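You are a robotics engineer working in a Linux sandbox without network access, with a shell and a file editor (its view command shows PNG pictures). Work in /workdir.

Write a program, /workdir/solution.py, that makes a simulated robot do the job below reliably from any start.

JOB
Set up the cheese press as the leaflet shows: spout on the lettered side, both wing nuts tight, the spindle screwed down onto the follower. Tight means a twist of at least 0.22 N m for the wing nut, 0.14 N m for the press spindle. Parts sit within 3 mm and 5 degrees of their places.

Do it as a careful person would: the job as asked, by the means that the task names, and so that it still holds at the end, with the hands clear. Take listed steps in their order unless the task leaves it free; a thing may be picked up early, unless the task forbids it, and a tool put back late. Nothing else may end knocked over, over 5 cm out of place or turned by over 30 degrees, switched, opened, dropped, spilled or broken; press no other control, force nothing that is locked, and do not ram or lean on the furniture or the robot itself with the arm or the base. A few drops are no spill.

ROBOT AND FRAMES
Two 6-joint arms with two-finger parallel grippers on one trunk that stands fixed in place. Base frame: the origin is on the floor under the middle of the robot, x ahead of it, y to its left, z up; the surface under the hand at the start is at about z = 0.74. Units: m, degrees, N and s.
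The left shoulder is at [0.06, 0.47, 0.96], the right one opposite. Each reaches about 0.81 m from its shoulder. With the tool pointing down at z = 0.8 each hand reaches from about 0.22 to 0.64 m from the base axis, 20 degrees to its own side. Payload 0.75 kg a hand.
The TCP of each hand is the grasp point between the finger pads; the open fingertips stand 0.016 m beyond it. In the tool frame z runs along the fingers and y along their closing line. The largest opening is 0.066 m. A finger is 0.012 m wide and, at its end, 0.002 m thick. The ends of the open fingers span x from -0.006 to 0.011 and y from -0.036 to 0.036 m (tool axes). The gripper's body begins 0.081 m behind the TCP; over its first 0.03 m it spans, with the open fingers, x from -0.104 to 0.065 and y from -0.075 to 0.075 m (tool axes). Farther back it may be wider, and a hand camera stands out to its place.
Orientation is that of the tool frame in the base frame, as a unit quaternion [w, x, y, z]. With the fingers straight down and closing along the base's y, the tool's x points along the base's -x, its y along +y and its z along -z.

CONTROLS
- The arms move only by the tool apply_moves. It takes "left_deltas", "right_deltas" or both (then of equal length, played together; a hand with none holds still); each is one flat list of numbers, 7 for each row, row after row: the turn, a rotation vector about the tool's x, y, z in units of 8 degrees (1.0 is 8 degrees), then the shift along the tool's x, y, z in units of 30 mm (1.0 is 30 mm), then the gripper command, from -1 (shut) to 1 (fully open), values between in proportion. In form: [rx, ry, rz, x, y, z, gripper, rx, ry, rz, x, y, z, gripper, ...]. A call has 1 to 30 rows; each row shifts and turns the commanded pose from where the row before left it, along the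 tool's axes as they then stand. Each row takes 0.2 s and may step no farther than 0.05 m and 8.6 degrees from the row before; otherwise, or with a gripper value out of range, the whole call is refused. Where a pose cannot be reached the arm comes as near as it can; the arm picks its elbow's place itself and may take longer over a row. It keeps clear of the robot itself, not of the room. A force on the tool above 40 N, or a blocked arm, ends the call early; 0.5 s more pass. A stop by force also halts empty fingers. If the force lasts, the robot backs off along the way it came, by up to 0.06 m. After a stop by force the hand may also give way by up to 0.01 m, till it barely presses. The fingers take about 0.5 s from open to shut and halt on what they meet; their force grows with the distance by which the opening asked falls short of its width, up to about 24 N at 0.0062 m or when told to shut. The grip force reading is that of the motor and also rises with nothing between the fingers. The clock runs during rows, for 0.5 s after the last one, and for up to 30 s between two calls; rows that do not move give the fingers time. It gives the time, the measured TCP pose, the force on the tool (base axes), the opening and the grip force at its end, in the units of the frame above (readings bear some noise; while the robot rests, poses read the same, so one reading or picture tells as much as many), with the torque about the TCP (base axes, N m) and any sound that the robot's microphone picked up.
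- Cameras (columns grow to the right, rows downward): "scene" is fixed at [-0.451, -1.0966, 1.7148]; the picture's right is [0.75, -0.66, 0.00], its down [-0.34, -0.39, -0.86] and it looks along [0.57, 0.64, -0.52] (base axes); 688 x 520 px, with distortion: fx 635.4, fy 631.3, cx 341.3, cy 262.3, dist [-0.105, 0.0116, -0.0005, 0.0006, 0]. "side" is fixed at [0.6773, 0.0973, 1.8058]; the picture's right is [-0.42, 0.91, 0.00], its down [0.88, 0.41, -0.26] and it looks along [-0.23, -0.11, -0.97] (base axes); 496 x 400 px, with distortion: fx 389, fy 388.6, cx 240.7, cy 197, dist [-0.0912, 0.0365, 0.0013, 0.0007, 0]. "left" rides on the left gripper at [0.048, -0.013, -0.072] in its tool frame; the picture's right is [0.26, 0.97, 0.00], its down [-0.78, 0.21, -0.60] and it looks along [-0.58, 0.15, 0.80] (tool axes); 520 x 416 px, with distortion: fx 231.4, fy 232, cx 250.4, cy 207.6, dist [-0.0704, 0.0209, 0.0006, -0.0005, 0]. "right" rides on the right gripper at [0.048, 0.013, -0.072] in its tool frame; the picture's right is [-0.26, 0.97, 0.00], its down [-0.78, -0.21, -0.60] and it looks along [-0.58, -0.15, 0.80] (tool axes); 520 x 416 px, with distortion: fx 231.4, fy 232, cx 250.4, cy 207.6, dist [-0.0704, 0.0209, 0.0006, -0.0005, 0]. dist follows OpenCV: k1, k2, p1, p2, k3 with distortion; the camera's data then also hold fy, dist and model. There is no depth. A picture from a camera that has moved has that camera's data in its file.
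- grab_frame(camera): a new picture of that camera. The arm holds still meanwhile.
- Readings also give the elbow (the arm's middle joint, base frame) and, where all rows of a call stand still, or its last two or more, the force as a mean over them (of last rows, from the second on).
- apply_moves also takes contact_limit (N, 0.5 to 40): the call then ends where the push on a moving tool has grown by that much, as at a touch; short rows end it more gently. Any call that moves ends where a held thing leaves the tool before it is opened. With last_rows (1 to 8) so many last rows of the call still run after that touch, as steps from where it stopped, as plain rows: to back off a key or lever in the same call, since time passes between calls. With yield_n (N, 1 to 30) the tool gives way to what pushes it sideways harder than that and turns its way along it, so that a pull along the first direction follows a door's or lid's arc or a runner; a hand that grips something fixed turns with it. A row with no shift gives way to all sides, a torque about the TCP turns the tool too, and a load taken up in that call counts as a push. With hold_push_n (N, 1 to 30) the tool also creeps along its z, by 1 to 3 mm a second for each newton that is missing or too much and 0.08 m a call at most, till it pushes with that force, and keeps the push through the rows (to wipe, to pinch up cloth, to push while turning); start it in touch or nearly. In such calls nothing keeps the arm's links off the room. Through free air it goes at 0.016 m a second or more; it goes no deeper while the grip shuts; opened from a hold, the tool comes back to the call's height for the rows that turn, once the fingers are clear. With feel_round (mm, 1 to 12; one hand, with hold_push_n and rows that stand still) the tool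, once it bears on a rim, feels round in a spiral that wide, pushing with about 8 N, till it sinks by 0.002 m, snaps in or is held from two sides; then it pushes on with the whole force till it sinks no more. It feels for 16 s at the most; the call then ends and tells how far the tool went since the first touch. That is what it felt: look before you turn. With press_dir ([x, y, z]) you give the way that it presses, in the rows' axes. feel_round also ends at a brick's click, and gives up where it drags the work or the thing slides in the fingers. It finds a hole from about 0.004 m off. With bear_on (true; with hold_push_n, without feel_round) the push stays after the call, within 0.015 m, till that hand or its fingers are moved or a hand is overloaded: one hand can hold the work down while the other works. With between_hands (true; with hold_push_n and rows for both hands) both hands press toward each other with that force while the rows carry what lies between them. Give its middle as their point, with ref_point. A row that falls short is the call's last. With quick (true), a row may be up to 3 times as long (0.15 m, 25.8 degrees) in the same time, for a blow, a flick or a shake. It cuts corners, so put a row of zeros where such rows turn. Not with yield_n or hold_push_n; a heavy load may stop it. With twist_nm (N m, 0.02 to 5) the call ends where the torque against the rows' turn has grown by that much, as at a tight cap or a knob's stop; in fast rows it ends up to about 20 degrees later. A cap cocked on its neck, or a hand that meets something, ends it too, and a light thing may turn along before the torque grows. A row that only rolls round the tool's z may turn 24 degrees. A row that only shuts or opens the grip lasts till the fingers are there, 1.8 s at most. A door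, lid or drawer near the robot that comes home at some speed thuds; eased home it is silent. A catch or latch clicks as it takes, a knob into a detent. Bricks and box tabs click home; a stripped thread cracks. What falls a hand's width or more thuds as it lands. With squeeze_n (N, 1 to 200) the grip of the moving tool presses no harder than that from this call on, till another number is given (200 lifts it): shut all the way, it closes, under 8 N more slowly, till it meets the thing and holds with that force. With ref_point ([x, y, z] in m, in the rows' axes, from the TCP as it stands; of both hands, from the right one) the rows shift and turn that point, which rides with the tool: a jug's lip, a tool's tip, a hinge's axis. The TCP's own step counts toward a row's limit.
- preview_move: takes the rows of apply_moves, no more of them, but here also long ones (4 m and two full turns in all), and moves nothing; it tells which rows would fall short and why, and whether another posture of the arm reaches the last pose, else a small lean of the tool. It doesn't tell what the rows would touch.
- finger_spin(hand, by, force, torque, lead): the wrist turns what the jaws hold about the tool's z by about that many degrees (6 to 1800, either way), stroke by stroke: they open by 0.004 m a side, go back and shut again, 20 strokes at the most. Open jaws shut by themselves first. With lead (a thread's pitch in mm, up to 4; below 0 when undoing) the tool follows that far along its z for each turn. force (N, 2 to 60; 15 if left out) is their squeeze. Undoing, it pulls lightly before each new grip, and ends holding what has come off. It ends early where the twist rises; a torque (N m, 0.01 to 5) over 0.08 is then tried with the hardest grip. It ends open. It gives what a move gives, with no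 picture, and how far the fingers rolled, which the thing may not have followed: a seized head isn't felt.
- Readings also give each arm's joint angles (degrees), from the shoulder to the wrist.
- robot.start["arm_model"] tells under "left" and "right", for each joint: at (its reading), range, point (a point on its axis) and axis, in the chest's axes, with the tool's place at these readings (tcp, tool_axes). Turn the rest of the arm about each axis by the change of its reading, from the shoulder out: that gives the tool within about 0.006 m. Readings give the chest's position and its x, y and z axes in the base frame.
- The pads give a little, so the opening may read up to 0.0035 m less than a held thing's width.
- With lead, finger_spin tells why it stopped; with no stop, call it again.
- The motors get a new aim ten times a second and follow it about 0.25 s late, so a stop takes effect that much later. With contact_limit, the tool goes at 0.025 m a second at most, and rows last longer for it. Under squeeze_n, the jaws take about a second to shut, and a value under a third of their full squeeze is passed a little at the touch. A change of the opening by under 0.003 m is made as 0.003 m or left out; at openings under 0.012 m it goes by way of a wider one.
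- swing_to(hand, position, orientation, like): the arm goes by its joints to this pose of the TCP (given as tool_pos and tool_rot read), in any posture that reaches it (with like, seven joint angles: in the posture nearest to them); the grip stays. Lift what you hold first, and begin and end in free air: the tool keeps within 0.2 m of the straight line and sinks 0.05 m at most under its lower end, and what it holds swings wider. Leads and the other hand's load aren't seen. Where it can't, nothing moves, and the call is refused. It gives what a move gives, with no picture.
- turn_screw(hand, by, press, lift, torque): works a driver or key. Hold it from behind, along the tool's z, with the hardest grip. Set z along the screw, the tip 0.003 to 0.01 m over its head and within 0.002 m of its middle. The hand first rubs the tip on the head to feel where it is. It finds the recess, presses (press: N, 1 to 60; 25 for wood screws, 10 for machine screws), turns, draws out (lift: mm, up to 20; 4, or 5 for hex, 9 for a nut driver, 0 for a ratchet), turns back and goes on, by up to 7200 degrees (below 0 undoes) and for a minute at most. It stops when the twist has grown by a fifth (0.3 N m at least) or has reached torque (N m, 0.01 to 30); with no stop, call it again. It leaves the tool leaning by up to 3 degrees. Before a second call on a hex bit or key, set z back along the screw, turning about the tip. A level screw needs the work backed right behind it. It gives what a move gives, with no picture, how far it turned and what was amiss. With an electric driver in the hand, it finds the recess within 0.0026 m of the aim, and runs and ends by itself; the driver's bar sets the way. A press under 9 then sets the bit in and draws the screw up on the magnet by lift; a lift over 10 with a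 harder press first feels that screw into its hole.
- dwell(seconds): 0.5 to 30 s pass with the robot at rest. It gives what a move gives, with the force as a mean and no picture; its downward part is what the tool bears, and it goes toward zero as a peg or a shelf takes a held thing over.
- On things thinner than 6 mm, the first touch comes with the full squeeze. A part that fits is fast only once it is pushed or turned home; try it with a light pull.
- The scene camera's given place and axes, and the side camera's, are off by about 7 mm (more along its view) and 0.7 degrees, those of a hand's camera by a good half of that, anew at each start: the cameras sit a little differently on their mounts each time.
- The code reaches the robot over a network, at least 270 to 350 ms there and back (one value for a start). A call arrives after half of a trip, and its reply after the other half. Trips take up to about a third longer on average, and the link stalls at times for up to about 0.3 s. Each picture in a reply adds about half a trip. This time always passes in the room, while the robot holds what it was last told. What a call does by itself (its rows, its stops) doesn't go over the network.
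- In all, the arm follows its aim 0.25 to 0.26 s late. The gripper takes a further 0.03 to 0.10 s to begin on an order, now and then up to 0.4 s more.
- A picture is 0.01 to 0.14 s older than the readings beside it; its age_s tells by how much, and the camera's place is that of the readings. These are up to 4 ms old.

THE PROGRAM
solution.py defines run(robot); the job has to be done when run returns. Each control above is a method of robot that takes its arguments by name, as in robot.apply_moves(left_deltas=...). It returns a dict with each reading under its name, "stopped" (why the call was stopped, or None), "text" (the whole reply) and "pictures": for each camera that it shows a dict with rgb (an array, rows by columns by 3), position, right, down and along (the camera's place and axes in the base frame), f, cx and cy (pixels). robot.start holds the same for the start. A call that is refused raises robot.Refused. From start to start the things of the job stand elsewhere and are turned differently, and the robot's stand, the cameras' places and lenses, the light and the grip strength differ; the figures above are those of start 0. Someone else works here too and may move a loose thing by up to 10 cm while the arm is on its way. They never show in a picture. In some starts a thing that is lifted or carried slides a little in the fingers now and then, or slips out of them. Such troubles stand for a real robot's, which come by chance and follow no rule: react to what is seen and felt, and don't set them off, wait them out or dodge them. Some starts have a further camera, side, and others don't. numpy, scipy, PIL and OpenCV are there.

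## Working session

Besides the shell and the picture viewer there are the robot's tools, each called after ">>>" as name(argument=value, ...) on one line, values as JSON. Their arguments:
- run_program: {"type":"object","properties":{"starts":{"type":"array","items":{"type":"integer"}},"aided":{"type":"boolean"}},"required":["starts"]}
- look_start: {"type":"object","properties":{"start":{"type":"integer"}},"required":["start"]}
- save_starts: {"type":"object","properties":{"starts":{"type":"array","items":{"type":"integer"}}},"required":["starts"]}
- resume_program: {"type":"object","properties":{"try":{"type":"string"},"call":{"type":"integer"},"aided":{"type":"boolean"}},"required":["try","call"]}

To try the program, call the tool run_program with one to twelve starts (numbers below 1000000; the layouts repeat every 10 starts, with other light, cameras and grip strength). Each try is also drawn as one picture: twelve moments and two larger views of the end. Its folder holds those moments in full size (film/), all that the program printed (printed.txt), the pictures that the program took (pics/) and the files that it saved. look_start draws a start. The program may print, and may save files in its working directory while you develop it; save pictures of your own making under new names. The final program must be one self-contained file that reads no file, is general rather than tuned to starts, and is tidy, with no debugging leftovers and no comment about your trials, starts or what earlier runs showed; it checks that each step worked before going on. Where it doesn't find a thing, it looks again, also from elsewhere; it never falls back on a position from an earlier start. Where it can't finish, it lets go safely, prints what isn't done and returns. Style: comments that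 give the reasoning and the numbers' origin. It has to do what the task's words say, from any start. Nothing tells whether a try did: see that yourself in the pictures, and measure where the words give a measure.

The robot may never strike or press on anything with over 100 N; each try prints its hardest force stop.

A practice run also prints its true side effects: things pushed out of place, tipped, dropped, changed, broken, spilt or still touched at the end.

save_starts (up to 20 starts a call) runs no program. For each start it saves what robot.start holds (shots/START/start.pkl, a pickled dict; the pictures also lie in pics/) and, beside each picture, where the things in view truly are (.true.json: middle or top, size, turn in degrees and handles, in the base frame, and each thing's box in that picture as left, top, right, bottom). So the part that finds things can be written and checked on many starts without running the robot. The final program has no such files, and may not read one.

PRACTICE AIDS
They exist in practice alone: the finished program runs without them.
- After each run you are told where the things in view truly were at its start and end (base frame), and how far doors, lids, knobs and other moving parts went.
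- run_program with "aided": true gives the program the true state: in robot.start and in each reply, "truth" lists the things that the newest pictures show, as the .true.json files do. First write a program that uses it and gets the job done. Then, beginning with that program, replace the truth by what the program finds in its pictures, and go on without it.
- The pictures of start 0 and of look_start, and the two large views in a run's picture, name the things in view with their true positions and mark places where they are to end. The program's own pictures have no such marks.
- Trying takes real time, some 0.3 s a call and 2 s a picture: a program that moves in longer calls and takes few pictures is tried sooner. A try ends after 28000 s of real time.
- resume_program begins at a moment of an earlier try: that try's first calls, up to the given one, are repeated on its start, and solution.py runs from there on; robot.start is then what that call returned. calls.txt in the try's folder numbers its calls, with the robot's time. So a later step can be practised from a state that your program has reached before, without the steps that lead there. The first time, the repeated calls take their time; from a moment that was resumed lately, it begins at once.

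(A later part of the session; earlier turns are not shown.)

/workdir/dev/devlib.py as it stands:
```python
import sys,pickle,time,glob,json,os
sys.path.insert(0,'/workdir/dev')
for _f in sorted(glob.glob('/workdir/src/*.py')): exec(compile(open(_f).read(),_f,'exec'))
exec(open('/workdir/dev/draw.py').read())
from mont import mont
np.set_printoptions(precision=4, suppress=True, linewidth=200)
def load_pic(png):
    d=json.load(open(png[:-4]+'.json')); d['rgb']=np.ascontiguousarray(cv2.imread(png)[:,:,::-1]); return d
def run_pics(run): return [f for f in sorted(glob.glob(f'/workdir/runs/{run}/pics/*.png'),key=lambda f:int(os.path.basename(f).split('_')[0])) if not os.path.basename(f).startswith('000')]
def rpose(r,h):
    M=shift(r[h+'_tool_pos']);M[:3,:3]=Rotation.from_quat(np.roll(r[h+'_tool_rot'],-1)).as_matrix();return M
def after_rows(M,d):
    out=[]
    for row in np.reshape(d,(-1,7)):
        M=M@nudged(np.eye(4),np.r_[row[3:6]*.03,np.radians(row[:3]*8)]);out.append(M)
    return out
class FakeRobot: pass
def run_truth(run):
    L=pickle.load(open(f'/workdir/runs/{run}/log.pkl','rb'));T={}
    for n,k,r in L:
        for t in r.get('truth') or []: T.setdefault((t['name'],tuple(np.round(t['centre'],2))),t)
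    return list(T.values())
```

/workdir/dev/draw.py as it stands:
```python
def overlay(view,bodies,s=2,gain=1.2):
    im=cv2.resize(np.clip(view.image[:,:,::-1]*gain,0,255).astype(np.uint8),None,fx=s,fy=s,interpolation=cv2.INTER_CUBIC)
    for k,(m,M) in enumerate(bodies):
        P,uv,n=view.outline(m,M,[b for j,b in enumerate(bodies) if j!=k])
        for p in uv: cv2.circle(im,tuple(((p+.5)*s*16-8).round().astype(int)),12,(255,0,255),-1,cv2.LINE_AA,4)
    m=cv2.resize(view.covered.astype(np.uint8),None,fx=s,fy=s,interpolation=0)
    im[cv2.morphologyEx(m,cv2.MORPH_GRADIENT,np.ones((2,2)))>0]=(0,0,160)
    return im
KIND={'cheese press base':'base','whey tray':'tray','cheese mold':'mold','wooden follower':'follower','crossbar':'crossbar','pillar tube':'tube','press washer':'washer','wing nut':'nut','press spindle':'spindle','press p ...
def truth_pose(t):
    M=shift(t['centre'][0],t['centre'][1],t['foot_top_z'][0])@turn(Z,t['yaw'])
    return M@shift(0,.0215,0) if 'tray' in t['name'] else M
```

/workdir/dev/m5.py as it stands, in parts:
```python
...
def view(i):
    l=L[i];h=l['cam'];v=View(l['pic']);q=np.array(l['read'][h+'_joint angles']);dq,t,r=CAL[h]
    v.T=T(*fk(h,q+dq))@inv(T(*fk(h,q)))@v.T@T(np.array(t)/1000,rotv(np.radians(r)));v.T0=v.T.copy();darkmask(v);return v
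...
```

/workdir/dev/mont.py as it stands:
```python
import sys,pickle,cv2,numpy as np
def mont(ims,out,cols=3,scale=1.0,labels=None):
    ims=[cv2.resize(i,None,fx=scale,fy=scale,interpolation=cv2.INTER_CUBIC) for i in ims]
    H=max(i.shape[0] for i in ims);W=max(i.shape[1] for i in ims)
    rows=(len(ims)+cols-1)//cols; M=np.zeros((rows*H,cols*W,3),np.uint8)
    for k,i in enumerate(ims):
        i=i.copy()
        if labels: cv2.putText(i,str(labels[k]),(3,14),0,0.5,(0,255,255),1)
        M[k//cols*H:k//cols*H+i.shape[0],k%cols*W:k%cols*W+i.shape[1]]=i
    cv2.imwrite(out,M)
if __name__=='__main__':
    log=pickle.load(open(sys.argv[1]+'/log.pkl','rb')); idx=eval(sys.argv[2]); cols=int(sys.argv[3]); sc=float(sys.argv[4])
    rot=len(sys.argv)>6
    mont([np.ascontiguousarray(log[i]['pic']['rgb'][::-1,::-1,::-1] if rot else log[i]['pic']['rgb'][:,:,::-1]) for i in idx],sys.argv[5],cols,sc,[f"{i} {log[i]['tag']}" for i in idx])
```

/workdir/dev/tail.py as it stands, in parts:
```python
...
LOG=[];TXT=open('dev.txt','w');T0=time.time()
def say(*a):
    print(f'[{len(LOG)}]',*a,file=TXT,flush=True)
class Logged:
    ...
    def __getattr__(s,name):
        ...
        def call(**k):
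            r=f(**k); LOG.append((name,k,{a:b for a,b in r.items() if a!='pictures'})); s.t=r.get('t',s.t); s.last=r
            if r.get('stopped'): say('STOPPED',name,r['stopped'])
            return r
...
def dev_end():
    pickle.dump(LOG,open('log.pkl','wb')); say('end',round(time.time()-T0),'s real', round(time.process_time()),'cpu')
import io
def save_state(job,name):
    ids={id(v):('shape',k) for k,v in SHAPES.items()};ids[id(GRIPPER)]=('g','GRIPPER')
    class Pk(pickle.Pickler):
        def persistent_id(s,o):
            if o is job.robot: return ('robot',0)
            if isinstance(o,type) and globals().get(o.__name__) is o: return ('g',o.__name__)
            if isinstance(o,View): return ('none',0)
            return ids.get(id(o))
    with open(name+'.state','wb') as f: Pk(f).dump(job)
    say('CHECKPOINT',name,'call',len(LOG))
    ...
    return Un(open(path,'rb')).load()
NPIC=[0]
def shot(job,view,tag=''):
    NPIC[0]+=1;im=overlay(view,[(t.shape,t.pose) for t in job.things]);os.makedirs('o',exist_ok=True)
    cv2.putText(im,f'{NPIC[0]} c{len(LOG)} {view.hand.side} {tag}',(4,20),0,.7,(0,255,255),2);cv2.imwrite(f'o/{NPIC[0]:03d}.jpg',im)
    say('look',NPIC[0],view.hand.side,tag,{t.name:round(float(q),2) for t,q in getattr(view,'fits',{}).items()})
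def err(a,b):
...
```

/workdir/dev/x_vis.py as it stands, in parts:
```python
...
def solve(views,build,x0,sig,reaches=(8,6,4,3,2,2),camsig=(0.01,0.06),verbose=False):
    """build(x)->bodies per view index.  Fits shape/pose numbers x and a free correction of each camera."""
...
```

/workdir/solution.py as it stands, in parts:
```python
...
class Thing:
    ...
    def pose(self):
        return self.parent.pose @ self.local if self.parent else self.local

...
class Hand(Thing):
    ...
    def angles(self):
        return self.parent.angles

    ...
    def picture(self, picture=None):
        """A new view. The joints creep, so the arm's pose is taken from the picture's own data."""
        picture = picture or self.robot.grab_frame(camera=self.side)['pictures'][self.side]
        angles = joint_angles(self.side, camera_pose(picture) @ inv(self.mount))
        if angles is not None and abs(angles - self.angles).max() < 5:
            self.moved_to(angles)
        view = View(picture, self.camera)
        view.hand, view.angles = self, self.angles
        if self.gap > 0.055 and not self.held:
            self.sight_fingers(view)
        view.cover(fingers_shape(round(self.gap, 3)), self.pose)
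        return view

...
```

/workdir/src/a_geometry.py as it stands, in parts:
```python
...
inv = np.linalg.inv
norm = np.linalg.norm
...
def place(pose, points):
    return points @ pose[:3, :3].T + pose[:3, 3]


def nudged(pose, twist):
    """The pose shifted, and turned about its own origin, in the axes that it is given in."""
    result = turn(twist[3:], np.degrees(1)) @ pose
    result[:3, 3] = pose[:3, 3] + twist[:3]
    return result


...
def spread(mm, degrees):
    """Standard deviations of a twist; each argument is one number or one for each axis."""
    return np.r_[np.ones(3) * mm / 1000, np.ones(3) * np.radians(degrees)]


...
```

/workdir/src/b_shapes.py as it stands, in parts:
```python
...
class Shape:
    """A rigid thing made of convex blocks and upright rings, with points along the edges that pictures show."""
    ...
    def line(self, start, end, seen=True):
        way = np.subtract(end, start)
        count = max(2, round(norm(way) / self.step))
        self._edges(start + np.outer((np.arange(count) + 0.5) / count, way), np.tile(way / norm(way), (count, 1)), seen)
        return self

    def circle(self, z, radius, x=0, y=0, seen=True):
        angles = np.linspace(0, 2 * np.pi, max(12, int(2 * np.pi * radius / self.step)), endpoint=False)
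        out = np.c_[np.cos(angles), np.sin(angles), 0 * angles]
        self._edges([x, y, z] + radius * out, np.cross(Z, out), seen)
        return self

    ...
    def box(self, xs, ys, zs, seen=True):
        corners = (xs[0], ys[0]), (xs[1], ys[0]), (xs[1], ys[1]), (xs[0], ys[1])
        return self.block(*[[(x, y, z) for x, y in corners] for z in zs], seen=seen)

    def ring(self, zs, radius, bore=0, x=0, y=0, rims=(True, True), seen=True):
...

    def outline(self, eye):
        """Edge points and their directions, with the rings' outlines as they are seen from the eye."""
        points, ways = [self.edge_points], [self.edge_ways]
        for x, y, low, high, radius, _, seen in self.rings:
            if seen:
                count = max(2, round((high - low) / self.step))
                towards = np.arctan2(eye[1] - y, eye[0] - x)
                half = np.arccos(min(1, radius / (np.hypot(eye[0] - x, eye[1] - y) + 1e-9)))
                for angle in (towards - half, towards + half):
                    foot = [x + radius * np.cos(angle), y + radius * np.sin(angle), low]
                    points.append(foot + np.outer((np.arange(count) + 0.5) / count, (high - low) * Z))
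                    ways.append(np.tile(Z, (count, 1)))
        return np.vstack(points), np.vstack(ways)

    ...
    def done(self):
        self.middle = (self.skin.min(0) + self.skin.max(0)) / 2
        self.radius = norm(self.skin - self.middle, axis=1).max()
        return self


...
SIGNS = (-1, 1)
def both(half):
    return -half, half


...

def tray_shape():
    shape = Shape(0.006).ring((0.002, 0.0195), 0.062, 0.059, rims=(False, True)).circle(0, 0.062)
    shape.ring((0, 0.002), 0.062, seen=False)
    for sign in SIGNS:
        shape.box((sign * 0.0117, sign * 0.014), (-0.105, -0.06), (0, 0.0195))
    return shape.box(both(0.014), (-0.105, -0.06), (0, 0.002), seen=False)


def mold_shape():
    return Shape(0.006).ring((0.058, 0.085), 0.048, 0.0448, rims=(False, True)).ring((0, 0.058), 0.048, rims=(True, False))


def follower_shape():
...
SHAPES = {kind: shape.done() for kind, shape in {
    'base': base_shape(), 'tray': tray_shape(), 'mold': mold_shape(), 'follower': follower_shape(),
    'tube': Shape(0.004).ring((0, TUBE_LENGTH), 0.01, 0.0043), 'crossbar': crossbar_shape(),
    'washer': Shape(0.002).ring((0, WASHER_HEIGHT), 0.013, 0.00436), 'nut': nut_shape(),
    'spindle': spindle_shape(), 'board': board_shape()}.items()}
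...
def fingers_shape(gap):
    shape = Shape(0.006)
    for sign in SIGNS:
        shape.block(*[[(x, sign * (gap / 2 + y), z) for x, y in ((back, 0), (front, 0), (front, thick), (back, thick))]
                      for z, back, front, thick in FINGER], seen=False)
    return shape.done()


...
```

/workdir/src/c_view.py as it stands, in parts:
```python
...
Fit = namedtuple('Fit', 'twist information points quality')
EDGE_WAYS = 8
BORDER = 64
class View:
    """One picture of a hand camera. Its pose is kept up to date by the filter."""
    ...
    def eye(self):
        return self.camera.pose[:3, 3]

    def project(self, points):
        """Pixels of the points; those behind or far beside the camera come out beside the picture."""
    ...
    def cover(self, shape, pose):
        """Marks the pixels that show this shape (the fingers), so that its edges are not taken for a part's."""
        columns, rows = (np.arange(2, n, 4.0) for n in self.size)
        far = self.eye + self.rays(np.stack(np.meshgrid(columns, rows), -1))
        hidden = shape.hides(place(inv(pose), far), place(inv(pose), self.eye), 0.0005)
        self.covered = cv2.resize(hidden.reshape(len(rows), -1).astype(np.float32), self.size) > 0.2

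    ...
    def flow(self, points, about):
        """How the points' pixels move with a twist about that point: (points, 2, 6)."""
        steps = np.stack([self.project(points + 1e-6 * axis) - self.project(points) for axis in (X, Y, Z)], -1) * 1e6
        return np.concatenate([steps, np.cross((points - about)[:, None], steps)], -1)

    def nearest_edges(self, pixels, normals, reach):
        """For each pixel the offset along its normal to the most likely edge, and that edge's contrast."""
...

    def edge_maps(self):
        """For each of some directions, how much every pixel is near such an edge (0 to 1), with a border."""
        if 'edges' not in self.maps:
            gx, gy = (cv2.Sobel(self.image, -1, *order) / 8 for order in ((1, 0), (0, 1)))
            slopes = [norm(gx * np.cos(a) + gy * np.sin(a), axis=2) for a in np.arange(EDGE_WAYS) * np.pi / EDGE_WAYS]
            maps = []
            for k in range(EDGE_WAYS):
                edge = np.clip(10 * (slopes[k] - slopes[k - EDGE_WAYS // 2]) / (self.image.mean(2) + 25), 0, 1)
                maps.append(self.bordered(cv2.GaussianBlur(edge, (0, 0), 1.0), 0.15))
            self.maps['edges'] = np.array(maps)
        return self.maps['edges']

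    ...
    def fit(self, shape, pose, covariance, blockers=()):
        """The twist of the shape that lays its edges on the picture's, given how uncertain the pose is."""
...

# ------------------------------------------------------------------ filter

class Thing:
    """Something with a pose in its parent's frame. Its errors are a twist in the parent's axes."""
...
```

View /workdir/v/a.png

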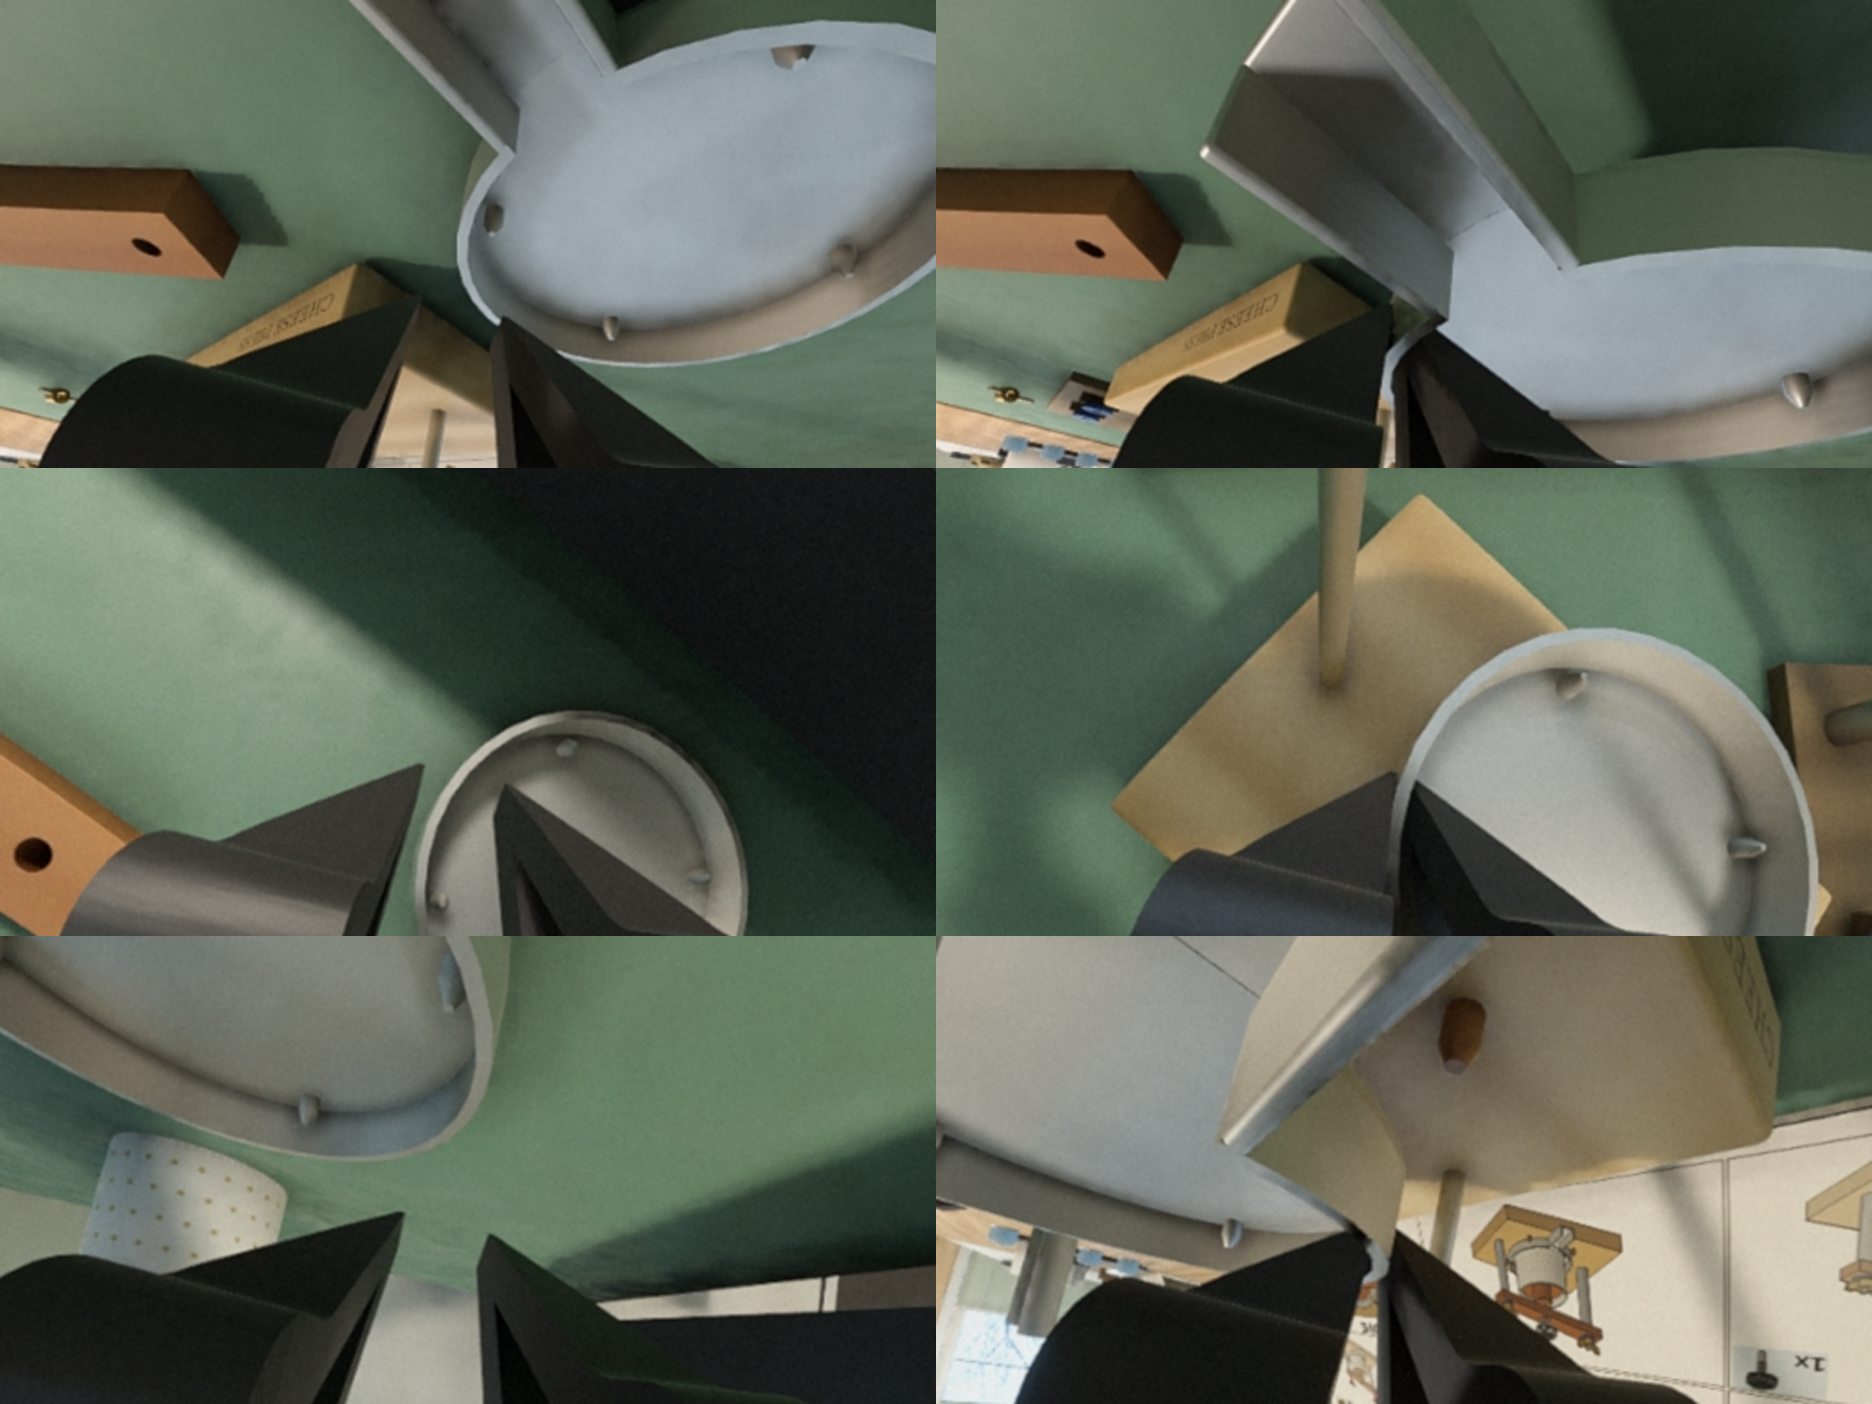

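```bash
cd /workdir; python3 - <<'E'
p='/workdir/dev/tail.py';s=open(p).read()
s=s.replace("""    say('look',NPIC[0]""","""    SNAPS.append(snap(job,view))
    say('look',NPIC[0]""")
s=s.replace("NPIC=[0]\n","""NPIC=[0];SNAPS=[]
def snap(job,view): return dict(call=len(LOG),side=view.hand.side,camera=view.camera.pose.copy(),hand=view.hand.pose.copy(),gap=view.hand.gap,angles=view.angles.copy(),things=[(t.name,t.pose.copy(),t.parent and t.parent.name) for t in job.things],fits={job.things.index(t):q for t,q in getattr(view,'fits',{}).items() if t in job.things})
""")
s=s.replace("pickle.dump(LOG,open('log.pkl','wb'));","pickle.dump(LOG,open('log.pkl','wb'));pickle.dump(SNAPS,open('snaps.pkl','wb'));")
open(p,'w').write(s)
E
cat > dev/replay010.py <<'E'
import sys,os,pickle,json,cv2,glob,numpy as np
run=sys.argv[1];d=f'/workdir/runs/{run}';os.makedirs('/tmp/rp',exist_ok=True);os.chdir('/tmp/rp')
G={};exec(open(d+'/solution.py').read(),G)
def load_pic(png):
    j=json.load(open(png[:-4]+'.json')); j['rgb']=np.ascontiguousarray(cv2.imread(png)[:,:,::-1]); return j
L=pickle.load(open(d+'/log.pkl','rb'));pics=[f for f in sorted(glob.glob(d+'/pics/*.png')) if '/000_' not in f]
class R:
    Refused=Exception;start=pickle.load(open(f'/workdir/shots/{run.split("start")[1]}/start.pkl','rb'));i=0;p=0
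    def __getattr__(s,n):
        def f(**k):
            name,kk,r=L[s.i];s.i+=1;assert name==n,(s.i,name,n);r=dict(r)
            if n=='grab_frame': r['pictures']={k['camera']:load_pic(pics[s.p])};s.p+=1
            return r
        return f
r=R();T={}
for f in glob.glob(f'/workdir/shots/{run.split("start")[1]}/pics/*.true.json'):
    j=json.load(open(f))
    for t in (j['things'] if isinstance(j,dict) else j): T[t['name'],tuple(t['centre'])]=t
r.start['truth']=list(T.values());S=[]
G['shot']=lambda job,view,tag='':S.append(dict(call=len(G['LOG']),side=view.hand.side,camera=view.camera.pose.copy(),hand=view.hand.pose.copy(),gap=view.hand.gap,angles=view.angles.copy(),things=[(t.name,t.pose.copy(),t.parent and t.parent.name) for t in job.things],fits={job.things.index(t):q for t,q in view.fits.items()}))
G['save_state']=lambda *a:0
G['run'](r);print(len(S),len(pics),open('dev.txt').read()[-300:]);pickle.dump(S,open(d+'/snaps.pkl','wb'))
E
for s in 0 5 8; do python3 dev/replay010.py 010_start$s; done
```

```text
24 24  -4.7 11.6] [-0.9 -1.3 -0. ]
[151] seated mold [ 3.6  5.3 10. ] [ 2.2 -4.8 -0.6]
[151] Traceback (most recent call last):
  File "<string>", line 1257, in run
  File "<string>", line 1073, in set_in
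  File "<string>", line 1064, in fetch
Trouble: no grasp for the follower

[151] end 9 s real 10 cpu

57 57 ag [ 0.1 -0.7  1.9] [ 0.2 -0.1 -0.2]
[349] drag [-0.1  1.3  2. ] [ 0.2 -0.3  0.1]
[350] drag [-0.4  1.1  1.9] [ 0.3  0.  -0.2]
[351] drag [-0.5  1.5  2. ] [0.3 0.1 0.4]
[352] drag [-0.5  1.4  2. ] [ 0.4 -0.   0.4]
[357] dragged [0.2 5.  0.7] [-0.1 -0.  -2. ]
[357] plan []
[357] end 26 s real 28 cpu

49 49  drag [ 1.9 -0.2  3.8] [ 0.5 -1.1  0.3]
[301] drag [ 0.4 -0.1  3.4] [ 0.2 -1.1  0.2]
[302] drag [0.9 0.4 4.4] [ 0.3 -1.1  0.8]
[303] drag [1.9 0.4 4.2] [ 0.6 -0.9 -0. ]
[304] drag [1.9 0.7 3.8] [ 0.5 -0.9  0. ]
[309] dragged [ 3.1 -2.9 -0.4] [ 0.1 -0.  -1.7]
[309] plan []
[309] end 19 s real 20 cpu
```

```bash
cd /workdir; cat >> dev/devlib.py <<'E'
def snaps(run):
    run=os.path.basename(glob.glob(f'/workdir/runs/{run}*')[0]);S=pickle.load(open(f'/workdir/runs/{run}/snaps.pkl','rb'))
    for s,f in zip(S,run_pics(run)): s['file']=f
    return S
def snap_view(s):
    v=View(load_pic(s['file']),Thing('cam',None,None,s['camera']));v.cover(fingers_shape(round(s['gap'],3)),s['hand']);return v
def fit_shape(make,par,free,data,prior=spread(2,2),rounds=(4,3,3,2,2,1.5,1.5),psig=.002):
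    """data: list of [view,pose,blockers]; refines the poses in place and returns the parameters"""
    par=dict(par)
    for reach in rounds:
        sh=make(**par).done();alt=[make(**{**par,k:par[k]+1e-6}).done() for k in free];n=len(free);H=np.eye(n)/psig**2;g=np.zeros(n);keep=[];Q=[]
        for d in data:
            v,M,bl=d[:3];eye=place(inv(M),v.eye);L,_=sh.outline(eye);P,uv,nr=v.outline(sh,M,bl)
            if len(P)<10: continue
            idx=cKDTree(place(M,L)).query(P)[1];A=[]
            for a in alt:
                La=a.outline(eye)[0];A.append(((v.project(place(M,La[idx]))-uv)*nr).sum(1)*1e6 if len(La)==len(L) else np.zeros(len(P)))
            A=np.array(A).T.reshape(len(P),n);B=np.einsum('ni,nij->nj',nr,v.flow(P,M[:3,3]));o,c=v.nearest_edges(uv,nr,reach)
            w=np.clip(c/.1,0,1)*(c>.03)/(1+(o/(.3*reach))**2)**2;Hb=np.linalg.inv(B.T@(B*w[:,None])+np.diag(1/prior**2));C=B.T@(A*w[:,None]);gb=B.T@(w*o)
            H+=A.T@(A*w[:,None])-C.T@Hb@C;g+=A.T@(w*o)-C.T@Hb@gb;keep.append((d,Hb,C,gb));Q.append(np.mean((abs(o)<1)&(c>.03)))
        st=np.linalg.solve(H,g) if n else np.zeros(0)
        for k,x in zip(free,st): par[k]+=x
        for d,Hb,C,gb in keep: d[1]=nudged(d[1],Hb@(gb-C@st))
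    print({k:round(float(par[k]),5) for k in free},'sd',np.sqrt(np.diag(np.linalg.inv(H))).round(5),'Q',np.round(Q,2));return par
def show(data,sh,out,cols=3,s=3,size=(600,460)):
    ims=[]
    for d in data:
        v,M,bl=d[:3];im=cv2.resize(np.clip(v.image[:,:,::-1]*1.3,0,255).astype(np.uint8),None,fx=s,fy=s,interpolation=cv2.INTER_CUBIC);P,uv,nr=v.outline(sh,M,bl)
        if not len(P): continue
        o,c=v.nearest_edges(uv,nr,2)
        for p,ok in zip(uv,(abs(o)<1)&(c>.03)): cv2.circle(im,tuple(((p+.5)*s*16-8).round().astype(int)),20,(0,255,0) if ok else (0,0,255),-1,cv2.LINE_AA,4)
        ims.append(cv2.getRectSubPix(im,size,tuple(np.clip(np.median(uv,0)*s,np.array(size)/2,np.array(im.shape[1::-1])-np.array(size)/2))))
    mont(ims,out,cols)
E
python3 - <<'E'
p='/workdir/src/b_shapes.py';s=open(p).read()
s=s.replace('''    def outline(self, eye):''','''    def without(self, test):
        keep = ~test(*self.edge_points.T)
        self.edge_points, self.edge_ways = self.edge_points[keep], self.edge_ways[keep]
        return self

    def outline(self, eye):''')
open(p,'w').write(s)
E
cat > dev/f1.py <<'E'
from devlib import *
def make(R=.062,r=.059,top=.0195,floor=.002,wo=.014,wi=.0117,end=.105,st=.0195,nub=.0366,nr=.0022,nh=.008,bot=0.):
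    sh=Shape(.004).ring((floor,top),R,r,rims=(False,True)).circle(bot,R).without(lambda x,y,z:(abs(x)<.016)&(y<0))
    sh.ring((0,floor),R,seen=False)
    for s in SIGNS:
        sh.box((s*wi,s*wo),(-end,-.06),(bot,st))
        for o in SIGNS: sh.ring((floor,nh),nr,0,s*nub,o*nub,rims=(False,False))
    sh.without(lambda x,y,z:(abs(x)<.016)&(y<0)&(y>-.061))
    return sh.box(both(wo),(-end,-.06),(0,floor),seen=False).line((-wi,-end,floor),(wi,-end,floor))
data=[]
for run,idx in(('010_start0',(3,4,6,7,8,14)),('010_start5',(3,4,5,6,7,9)),('010_start8',(3,4,6,7,9,14))):
    S=snaps(run)
    for i in idx:
        s=S[i];M=[t[1] for t in s['things'] if t[0]=='tray'][0];v=snap_view(s);bl=[(SHAPES[t[0]],t[1]) for t in s['things'] if t[0]!='tray']
        f=v.fit(make().done(),M,np.diag(spread(2,2)**2),bl)
        if f.points>40: data.append([v,nudged(M,f.twist),bl])
par=dict(zip(make.__code__.co_varnames,make.__defaults__))
for k in range(3): par=fit_shape(make,par,['r','top','wo','wi','end','st','nub','nr','floor'],data)
show(data[:12],make(**par).done(),'/workdir/v/a.png',3,2)
E
cd dev; python3 f1.py
```

```text
{'r': 0.05878, 'top': 0.0183, 'wo': 0.01373, 'wi': 0.01125, 'end': 0.10461, 'st': 0.01878, 'nub': 0.0368, 'nr': 0.00254, 'floor': 0.00176} sd [0.     0.0003 0.0001 0.0001 0.0002 0.0003 0.0001 0.0001 0.0009] Q [0.76 0.92 0.91 0.87 0.57 0.84 0.81 0.81 0.95 0.88 0.74 0.81 0.95 0.91 0.92 0.88]
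{'r': 0.05878, 'top': 0.01788, 'wo': 0.01373, 'wi': 0.01118, 'end': 0.10455, 'st': 0.01845, 'nub': 0.03697, 'nr': 0.00285, 'floor': 0.00159} sd [0.     0.0002 0.0001 0.0001 0.0002 0.0003 0.0001 0.0001 0.0008] Q [0.74 0.91 0.92 0.92 0.56 0.9  0.82 0.83 0.97 0.89 0.79 0.81 0.98 0.93 0.95 0.89]
{'r': 0.05878, 'top': 0.01786, 'wo': 0.01373, 'wi': 0.01118, 'end': 0.10455, 'st': 0.01842, 'nub': 0.03699, 'nr': 0.00289, 'floor': 0.00162} sd [0.     0.0002 0.0001 0.0001 0.0002 0.0003 0.0001 0.0001 0.0008] Q [0.74 0.91 0.92 0.92 0.56 0.9  0.82 0.82 0.97 0.89 0.79 0.81 0.98 0.93 0.95 0.89]
```

View /workdir/v/a.png

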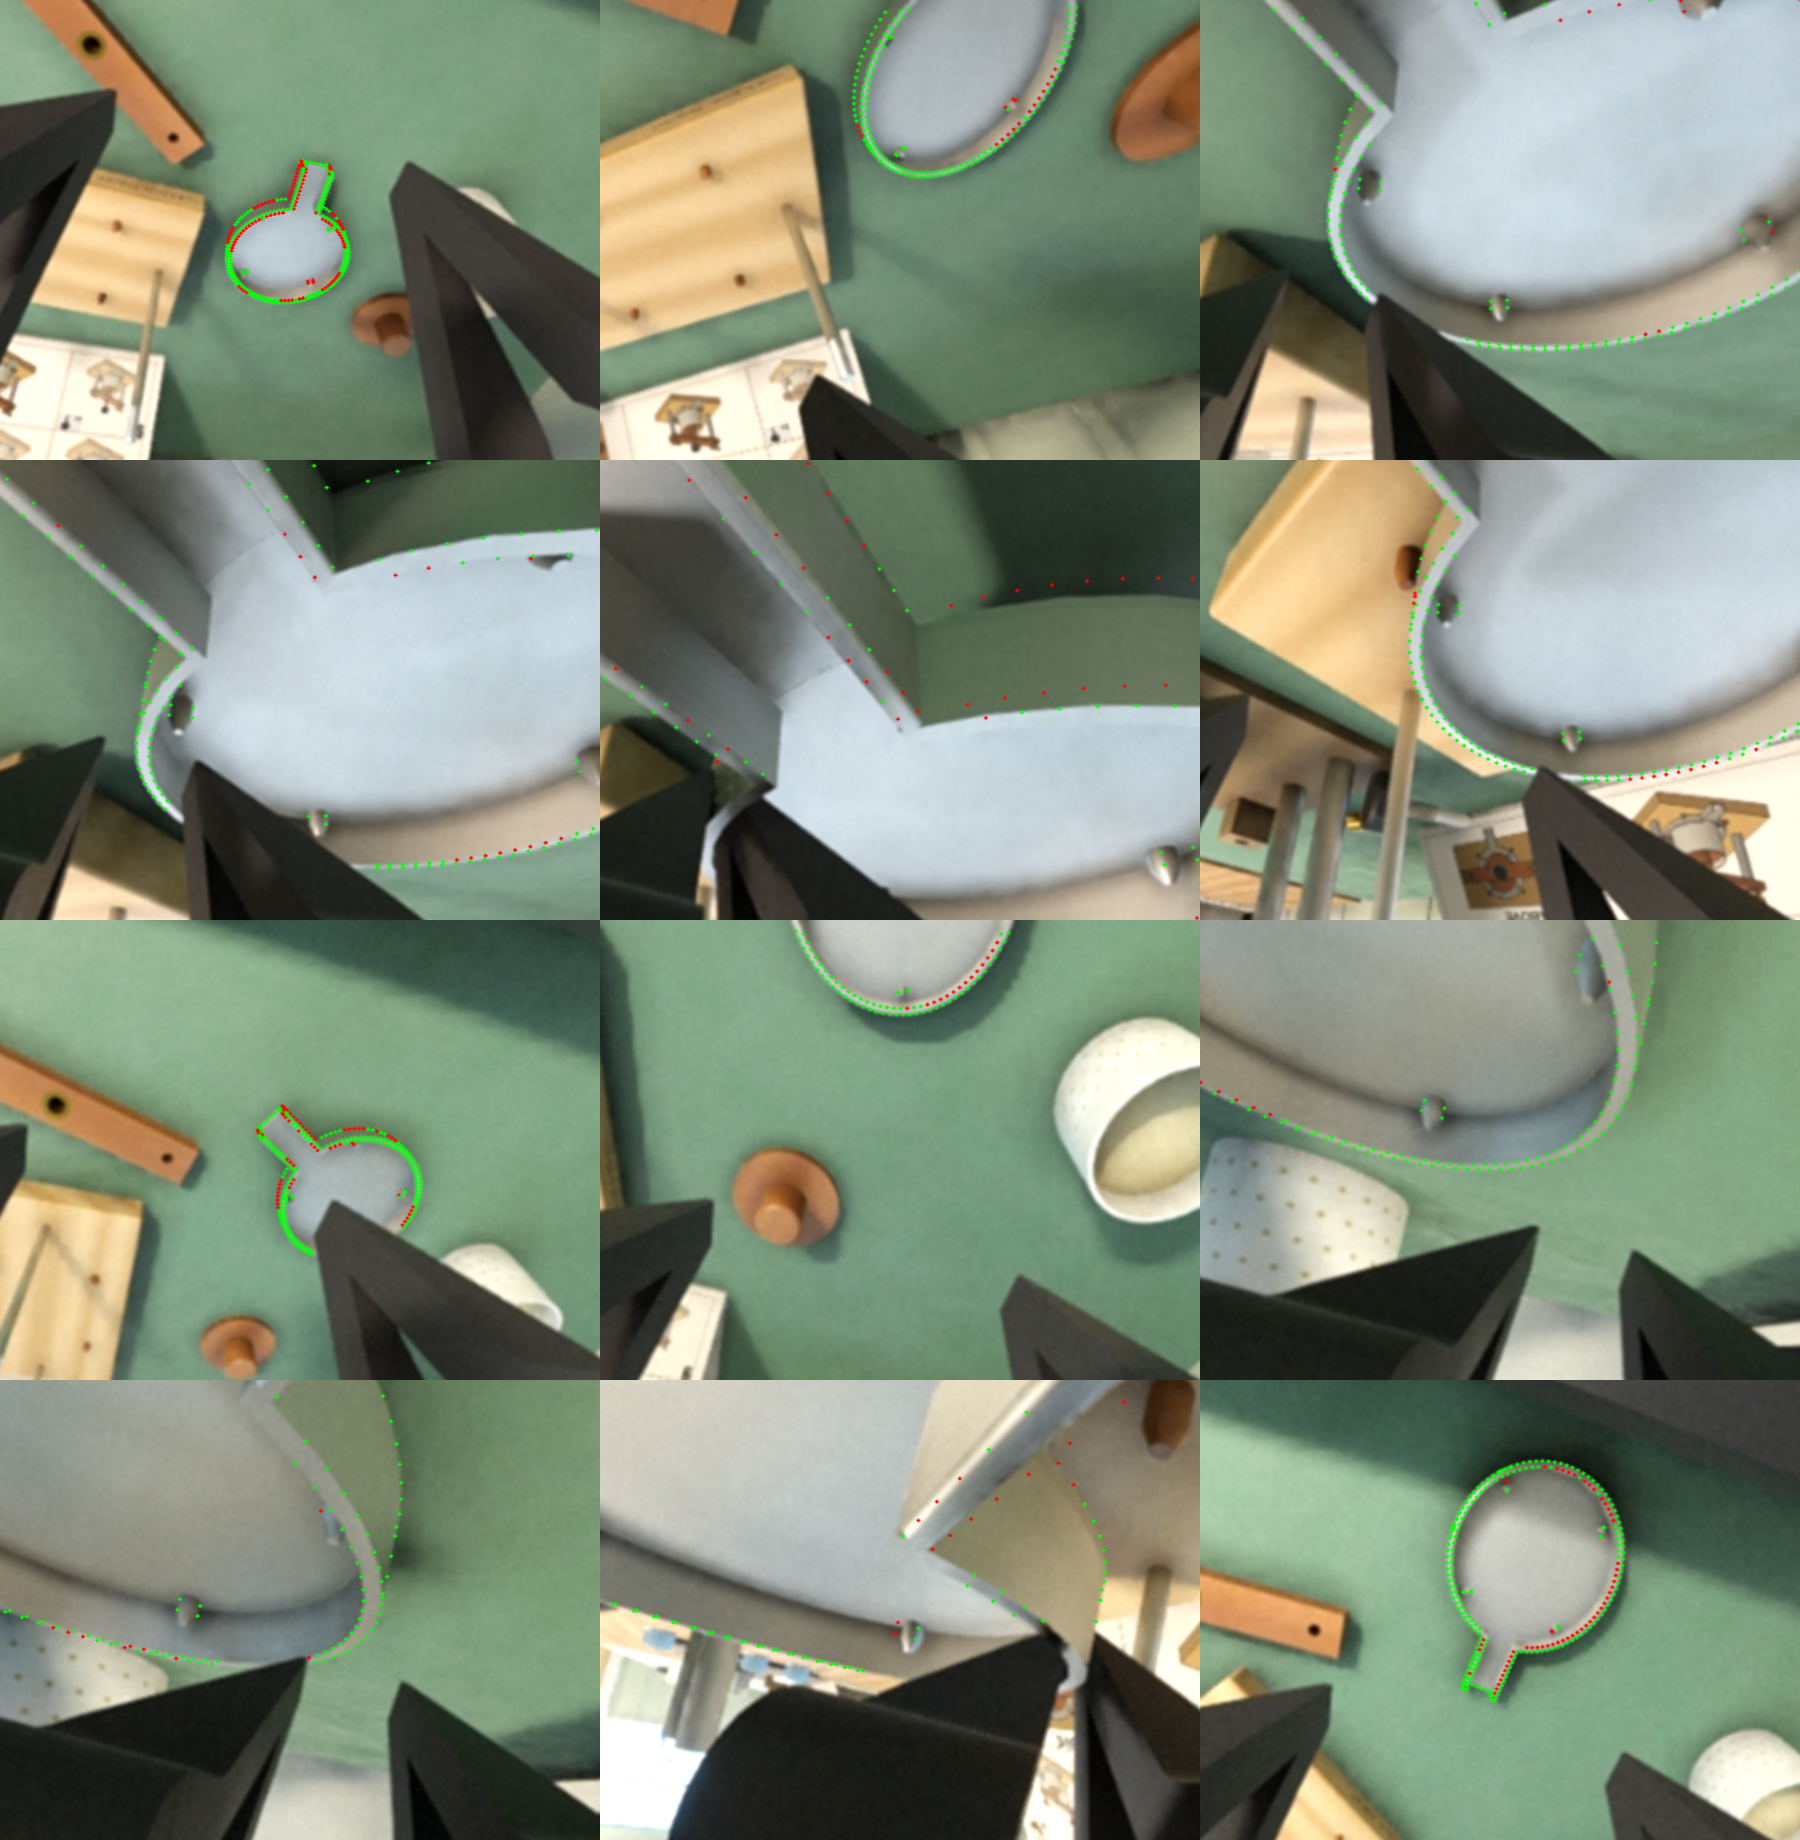

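```bash
cd /workdir; python3 - <<'E'
p='/workdir/src/b_shapes.py';s=open(p).read()
a=s.index('def tray_shape');b=s.index('def mold_shape')
s=s[:a]+'''def tray_shape():
    """A round dish with four nubs that centre the mold; its wall is open towards the spout, along -y."""
    shape = Shape(0.004).ring((0.002, 0.0198), 0.062, 0.0588, rims=(False, True)).circle(0.0018, 0.062)
    for sign in SIGNS:
        shape.box((sign * 0.0112, sign * 0.0137), (-0.1046, -0.06), (0.0018, 0.02))
        for other in SIGNS:
            shape.ring((0.003, 0.0095), 0.0028, x=sign * 0.037, y=other * 0.037, rims=(False, False))
    shape.without(lambda x, y, z: (abs(x) < 0.016) & (y < 0) & (y > -0.0621))
    return shape.ring((0, 0.003), 0.061, seen=False).box(both(0.0137), (-0.1046, -0.06), (0.0018, 0.003), seen=False)


'''+s[b:]
open(p,'w').write(s)
E
cat > dev/b1.py <<'E'
from devlib import *
# benchmark of View.fit: reference = best of several fits
if not os.path.exists('/tmp/bench.pkl') or len(sys.argv)>1:
    B=[];rng=np.random.default_rng(0)
    for run in('010_start0','010_start5','010_start8'):
        for s in snaps(run)[1::2]:
            v=snap_view(s)
            for i,q in s['fits'].items():
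                n,M,par=s['things'][i]
                if n in('washer','tube','board') and rng.random()<.8: continue
                bl=[(t[0],t[1]) for j,t in enumerate(s['things']) if j!=i];BL=[(SHAPES[a],b) for a,b in bl];best=(0,M)
                for k in range(8):
                    M0=nudged(best[1],rng.normal(size=6)*spread(.7,.7)*(k>0));f=v.fit(SHAPES[n],M0,np.diag(spread(1.2,1.2)**2),BL)
                    if f.quality>best[0] and f.points>30: best=(f.quality,nudged(M0,f.twist))
                if best[0]>.6: B.append((s,n,best[1],bl,best[0]))
    pickle.dump(B,open('/tmp/bench.pkl','wb'))
B=pickle.load(open('/tmp/bench.pkl','rb'));rng=np.random.default_rng(1);R={};last=None;T=0
for s,n,M,bl,q in B:
    if last is not s: v=snap_view(s);last=s
    BL=[(SHAPES[a],b) for a,b in bl];sd=spread(2,2.5)
    for k in range(2):
        M0=nudged(M,rng.normal(size=6)*sd);t0=time.time();f=v.fit(SHAPES[n],M0,np.diag(sd**2),BL);T+=time.time()-t0;P,uv,nr=v.outline(SHAPES[n],M,BL)
        M1=nudged(M0,f.twist);L=place(inv(M),P);d=abs(((v.project(place(M1,L))-uv)*nr).sum(1))
        R.setdefault(n,[]).append((np.percentile(d,80)<1,f.quality,q))
for n,r in R.items():
    r=np.array(r);print(n,len(r),'ok',r[:,0].mean().round(2),'as good',(r[:,1]>r[:,2]-.06).mean().round(2),'refq',np.percentile(r[:,2],[10,50]).round(2),'bad q',np.sort(r[(r[:,0]==0)&(r[:,1]<r[:,2]-.06),1]).round(2)[-6:])
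print(T/len(B)/2)
E
cd dev; python3 b1.py
```

```text
base 100 ok 0.9 as good 0.83 refq [0.79 0.88] bad q [0.61 0.67 0.72 0.81 0.83 0.89]
crossbar 34 ok 0.91 as good 0.97 refq [0.83 0.98] bad q [0.8]
tray 84 ok 0.9 as good 0.87 refq [0.72 0.89] bad q [0.57 0.59 0.68 0.7  0.7 ]
follower 36 ok 0.94 as good 0.83 refq [0.71 0.89] bad q [0.61]
mold 66 ok 0.85 as good 0.83 refq [0.86 0.93] bad q [0.61 0.74 0.74 0.8 ]
washer 18 ok 0.83 as good 0.78 refq [0.81 0.85] bad q [0.49 0.49 0.5 ]
tube 4 ok 1.0 as good 1.0 refq [0.95 0.97] bad q []
board 14 ok 0.93 as good 0.86 refq [0.91 0.95] bad q [0.66]
0.04679676923858986
```

```bash
cd /workdir; python3 - <<'E'
p='/workdir/src/c_view.py';s=open(p).read()
a=s.index('    def edge_maps(self)');b=s.index('# ------------------------------------------------------------------ filter')
s=s[:a]+'''    def edge_maps(self, level=0):
        """For each of some directions, how near every pixel is to such an edge (0 to 255), with a border.

        With each level the edges are spread twice as wide."""
        if level not in self.maps:
            if level:
                size = 2 ** level + 1
                maps = [cv2.blur(cv2.dilate(edge, np.ones((size - 2, size - 2))), (size, size)) for edge in self.edge_maps(level - 1)]
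            else:
                gx, gy = (cv2.Sobel(self.image, -1, *order) / 8 for order in ((1, 0), (0, 1)))
                slopes = [norm(gx * float(np.cos(a)) + gy * float(np.sin(a)), axis=2) for a in np.arange(EDGE_WAYS) * np.pi / EDGE_WAYS]
                edges = [10 * (slopes[k] - slopes[k - EDGE_WAYS // 2]) / (self.image.mean(2) + 25) for k in range(EDGE_WAYS)]
                maps = [self.bordered(cv2.GaussianBlur(np.clip(edge, 0, 1), (0, 0), 1.0), 0.15) for edge in edges]
            self.maps[level] = np.array(maps)
        return self.maps[level]

    def bordered(self, layer, unknown):
        return (255 * np.pad(np.where(self.covered, unknown, layer), BORDER, constant_values=unknown)).astype(np.uint8)

    def edge_scores(self, pixels, normals, level=0):
        index = np.clip(pixels.round().astype(int) + BORDER, 0, self.size + 2 * BORDER - 1)
        way = np.round(np.arctan2(normals[:, 1], normals[:, 0]) / np.pi * EDGE_WAYS).astype(int) % EDGE_WAYS
        return self.edge_maps(level)[way, index[..., 1], index[..., 0]].mean(-1) / 255

    def fit(self, shape, pose, covariance, blockers=()):
        """The twist of the shape that lays its edges on the picture's, given how uncertain the pose is."""
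        root = np.linalg.cholesky(covariance + 1e-12 * np.eye(6))
        points, pixels, normals = self.outline(shape, pose, blockers)
        if len(points) < 12:
            return Fit(np.zeros(6), np.zeros((6, 6)), len(points), 0)
        some = slice(0, None, len(points) // 150 + 1)
        pixels, normals, flow = pixels[some], normals[some], self.flow(points[some], pose[:3, 3]) @ root
        doubt = np.percentile(norm(np.einsum('ni,nij->nj', normals, flow), axis=1), 70)
        fits, draw = [], np.random.default_rng(0)
        while len(fits) < (4 if doubt > 1 else 1) and all(fit.quality < 0.9 for _, fit in fits):
            # Where the edges may be pixels away, draw likely twists and home in on those that score best.
            best, width = np.zeros((1, 6)), 1.3 * (doubt > 1)
            while width * doubt > 0.4:
                tries = np.vstack([best, best[draw.integers(len(best), size=900)] + width * draw.normal(size=(900, 6))])
                level = int(np.clip(np.log2(width * doubt) - len(fits) % 2 - 0.5, 0, 3))
                scores = self.edge_scores(pixels + np.moveaxis(flow @ tries.T, -1, 0), normals, level)
                best, width = tries[np.argsort(0.004 * (tries ** 2).sum(1) - scores)[:12]], 0.6 * width
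            units, fit = self.refine(shape, pose, root, best[0], blockers)
            fits.append((fit.quality - 0.004 * units @ units, fit))
        return max(fits, key=lambda scored: scored[0])[1]

    def refine(self, shape, pose, root, units, blockers):
        """Gauss-Newton with ever shorter searches, in units of the prior's spread.

        Neighbouring points share their errors, so all together count as no more than 20 measurements of 0.5 px."""
        for reach in (4, 3, 3, 2, 2):
            points, pixels, normals = self.outline(shape, nudged(pose, root @ units), blockers)
            if len(points) < 12:
                return units, Fit(np.zeros(6), np.zeros((6, 6)), len(points), 0)
            rows = np.einsum('ni,nij->nj', normals, self.flow(points, pose[:3, 3] + (root @ units)[:3]))
            offsets, contrast = self.nearest_edges(pixels, normals, reach)
            weights = np.clip(contrast / 0.1, 0, 1) * (contrast > 0.03) / (1 + (offsets / (0.3 * reach)) ** 2) ** 2
            weights *= min(1, 20 / (weights.sum() + 1e-9)) / 0.5 ** 2
            information = rows.T @ (rows * weights[:, None])
            units = units + np.linalg.solve(np.eye(6) + root.T @ information @ root,
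                                            root.T @ rows.T @ (weights * offsets) - units)
        return units, Fit(root @ units, information, len(points), np.mean((abs(offsets) < 1) & (contrast > 0.03)))


'''+s[b:]
open(p,'w').write(s)
E
cd dev; python3 b1.py;python3 b1.py new
```

```text
base 100 ok 0.9 as good 0.89 refq [0.79 0.88] bad q [0.71 0.73 0.74 0.81 0.81 0.89]
crossbar 34 ok 0.94 as good 1.0 refq [0.83 0.98] bad q []
tray 84 ok 0.99 as good 0.95 refq [0.72 0.89] bad q [0.72]
follower 36 ok 0.92 as good 0.97 refq [0.71 0.89] bad q []
mold 66 ok 0.85 as good 0.92 refq [0.86 0.93] bad q [0.58 0.69 0.83]
washer 18 ok 0.89 as good 0.83 refq [0.81 0.85] bad q [0.49 0.51]
tube 4 ok 1.0 as good 1.0 refq [0.95 0.97] bad q []
board 14 ok 0.93 as good 0.93 refq [0.91 0.95] bad q [0.66]
0.0766970126816396
base 100 ok 0.9 as good 0.88 refq [0.79 0.9 ] bad q [0.63 0.69 0.72 0.74 0.81 0.81]
crossbar 34 ok 0.94 as good 0.97 refq [0.83 0.99] bad q []
tray 84 ok 0.95 as good 0.9 refq [0.75 0.9 ] bad q [0.7]
follower 36 ok 1.0 as good 0.97 refq [0.71 0.89] bad q []
mold 70 ok 0.87 as good 0.93 refq [0.86 0.92] bad q [0.74]
washer 18 ok 0.89 as good 0.83 refq [0.81 0.85] bad q [0.49 0.51]
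tube 4 ok 1.0 as good 1.0 refq [0.94 0.97] bad q []
board 14 ok 0.86 as good 0.93 refq [0.9  0.95] bad q [0.61]
0.07597051196628146
```

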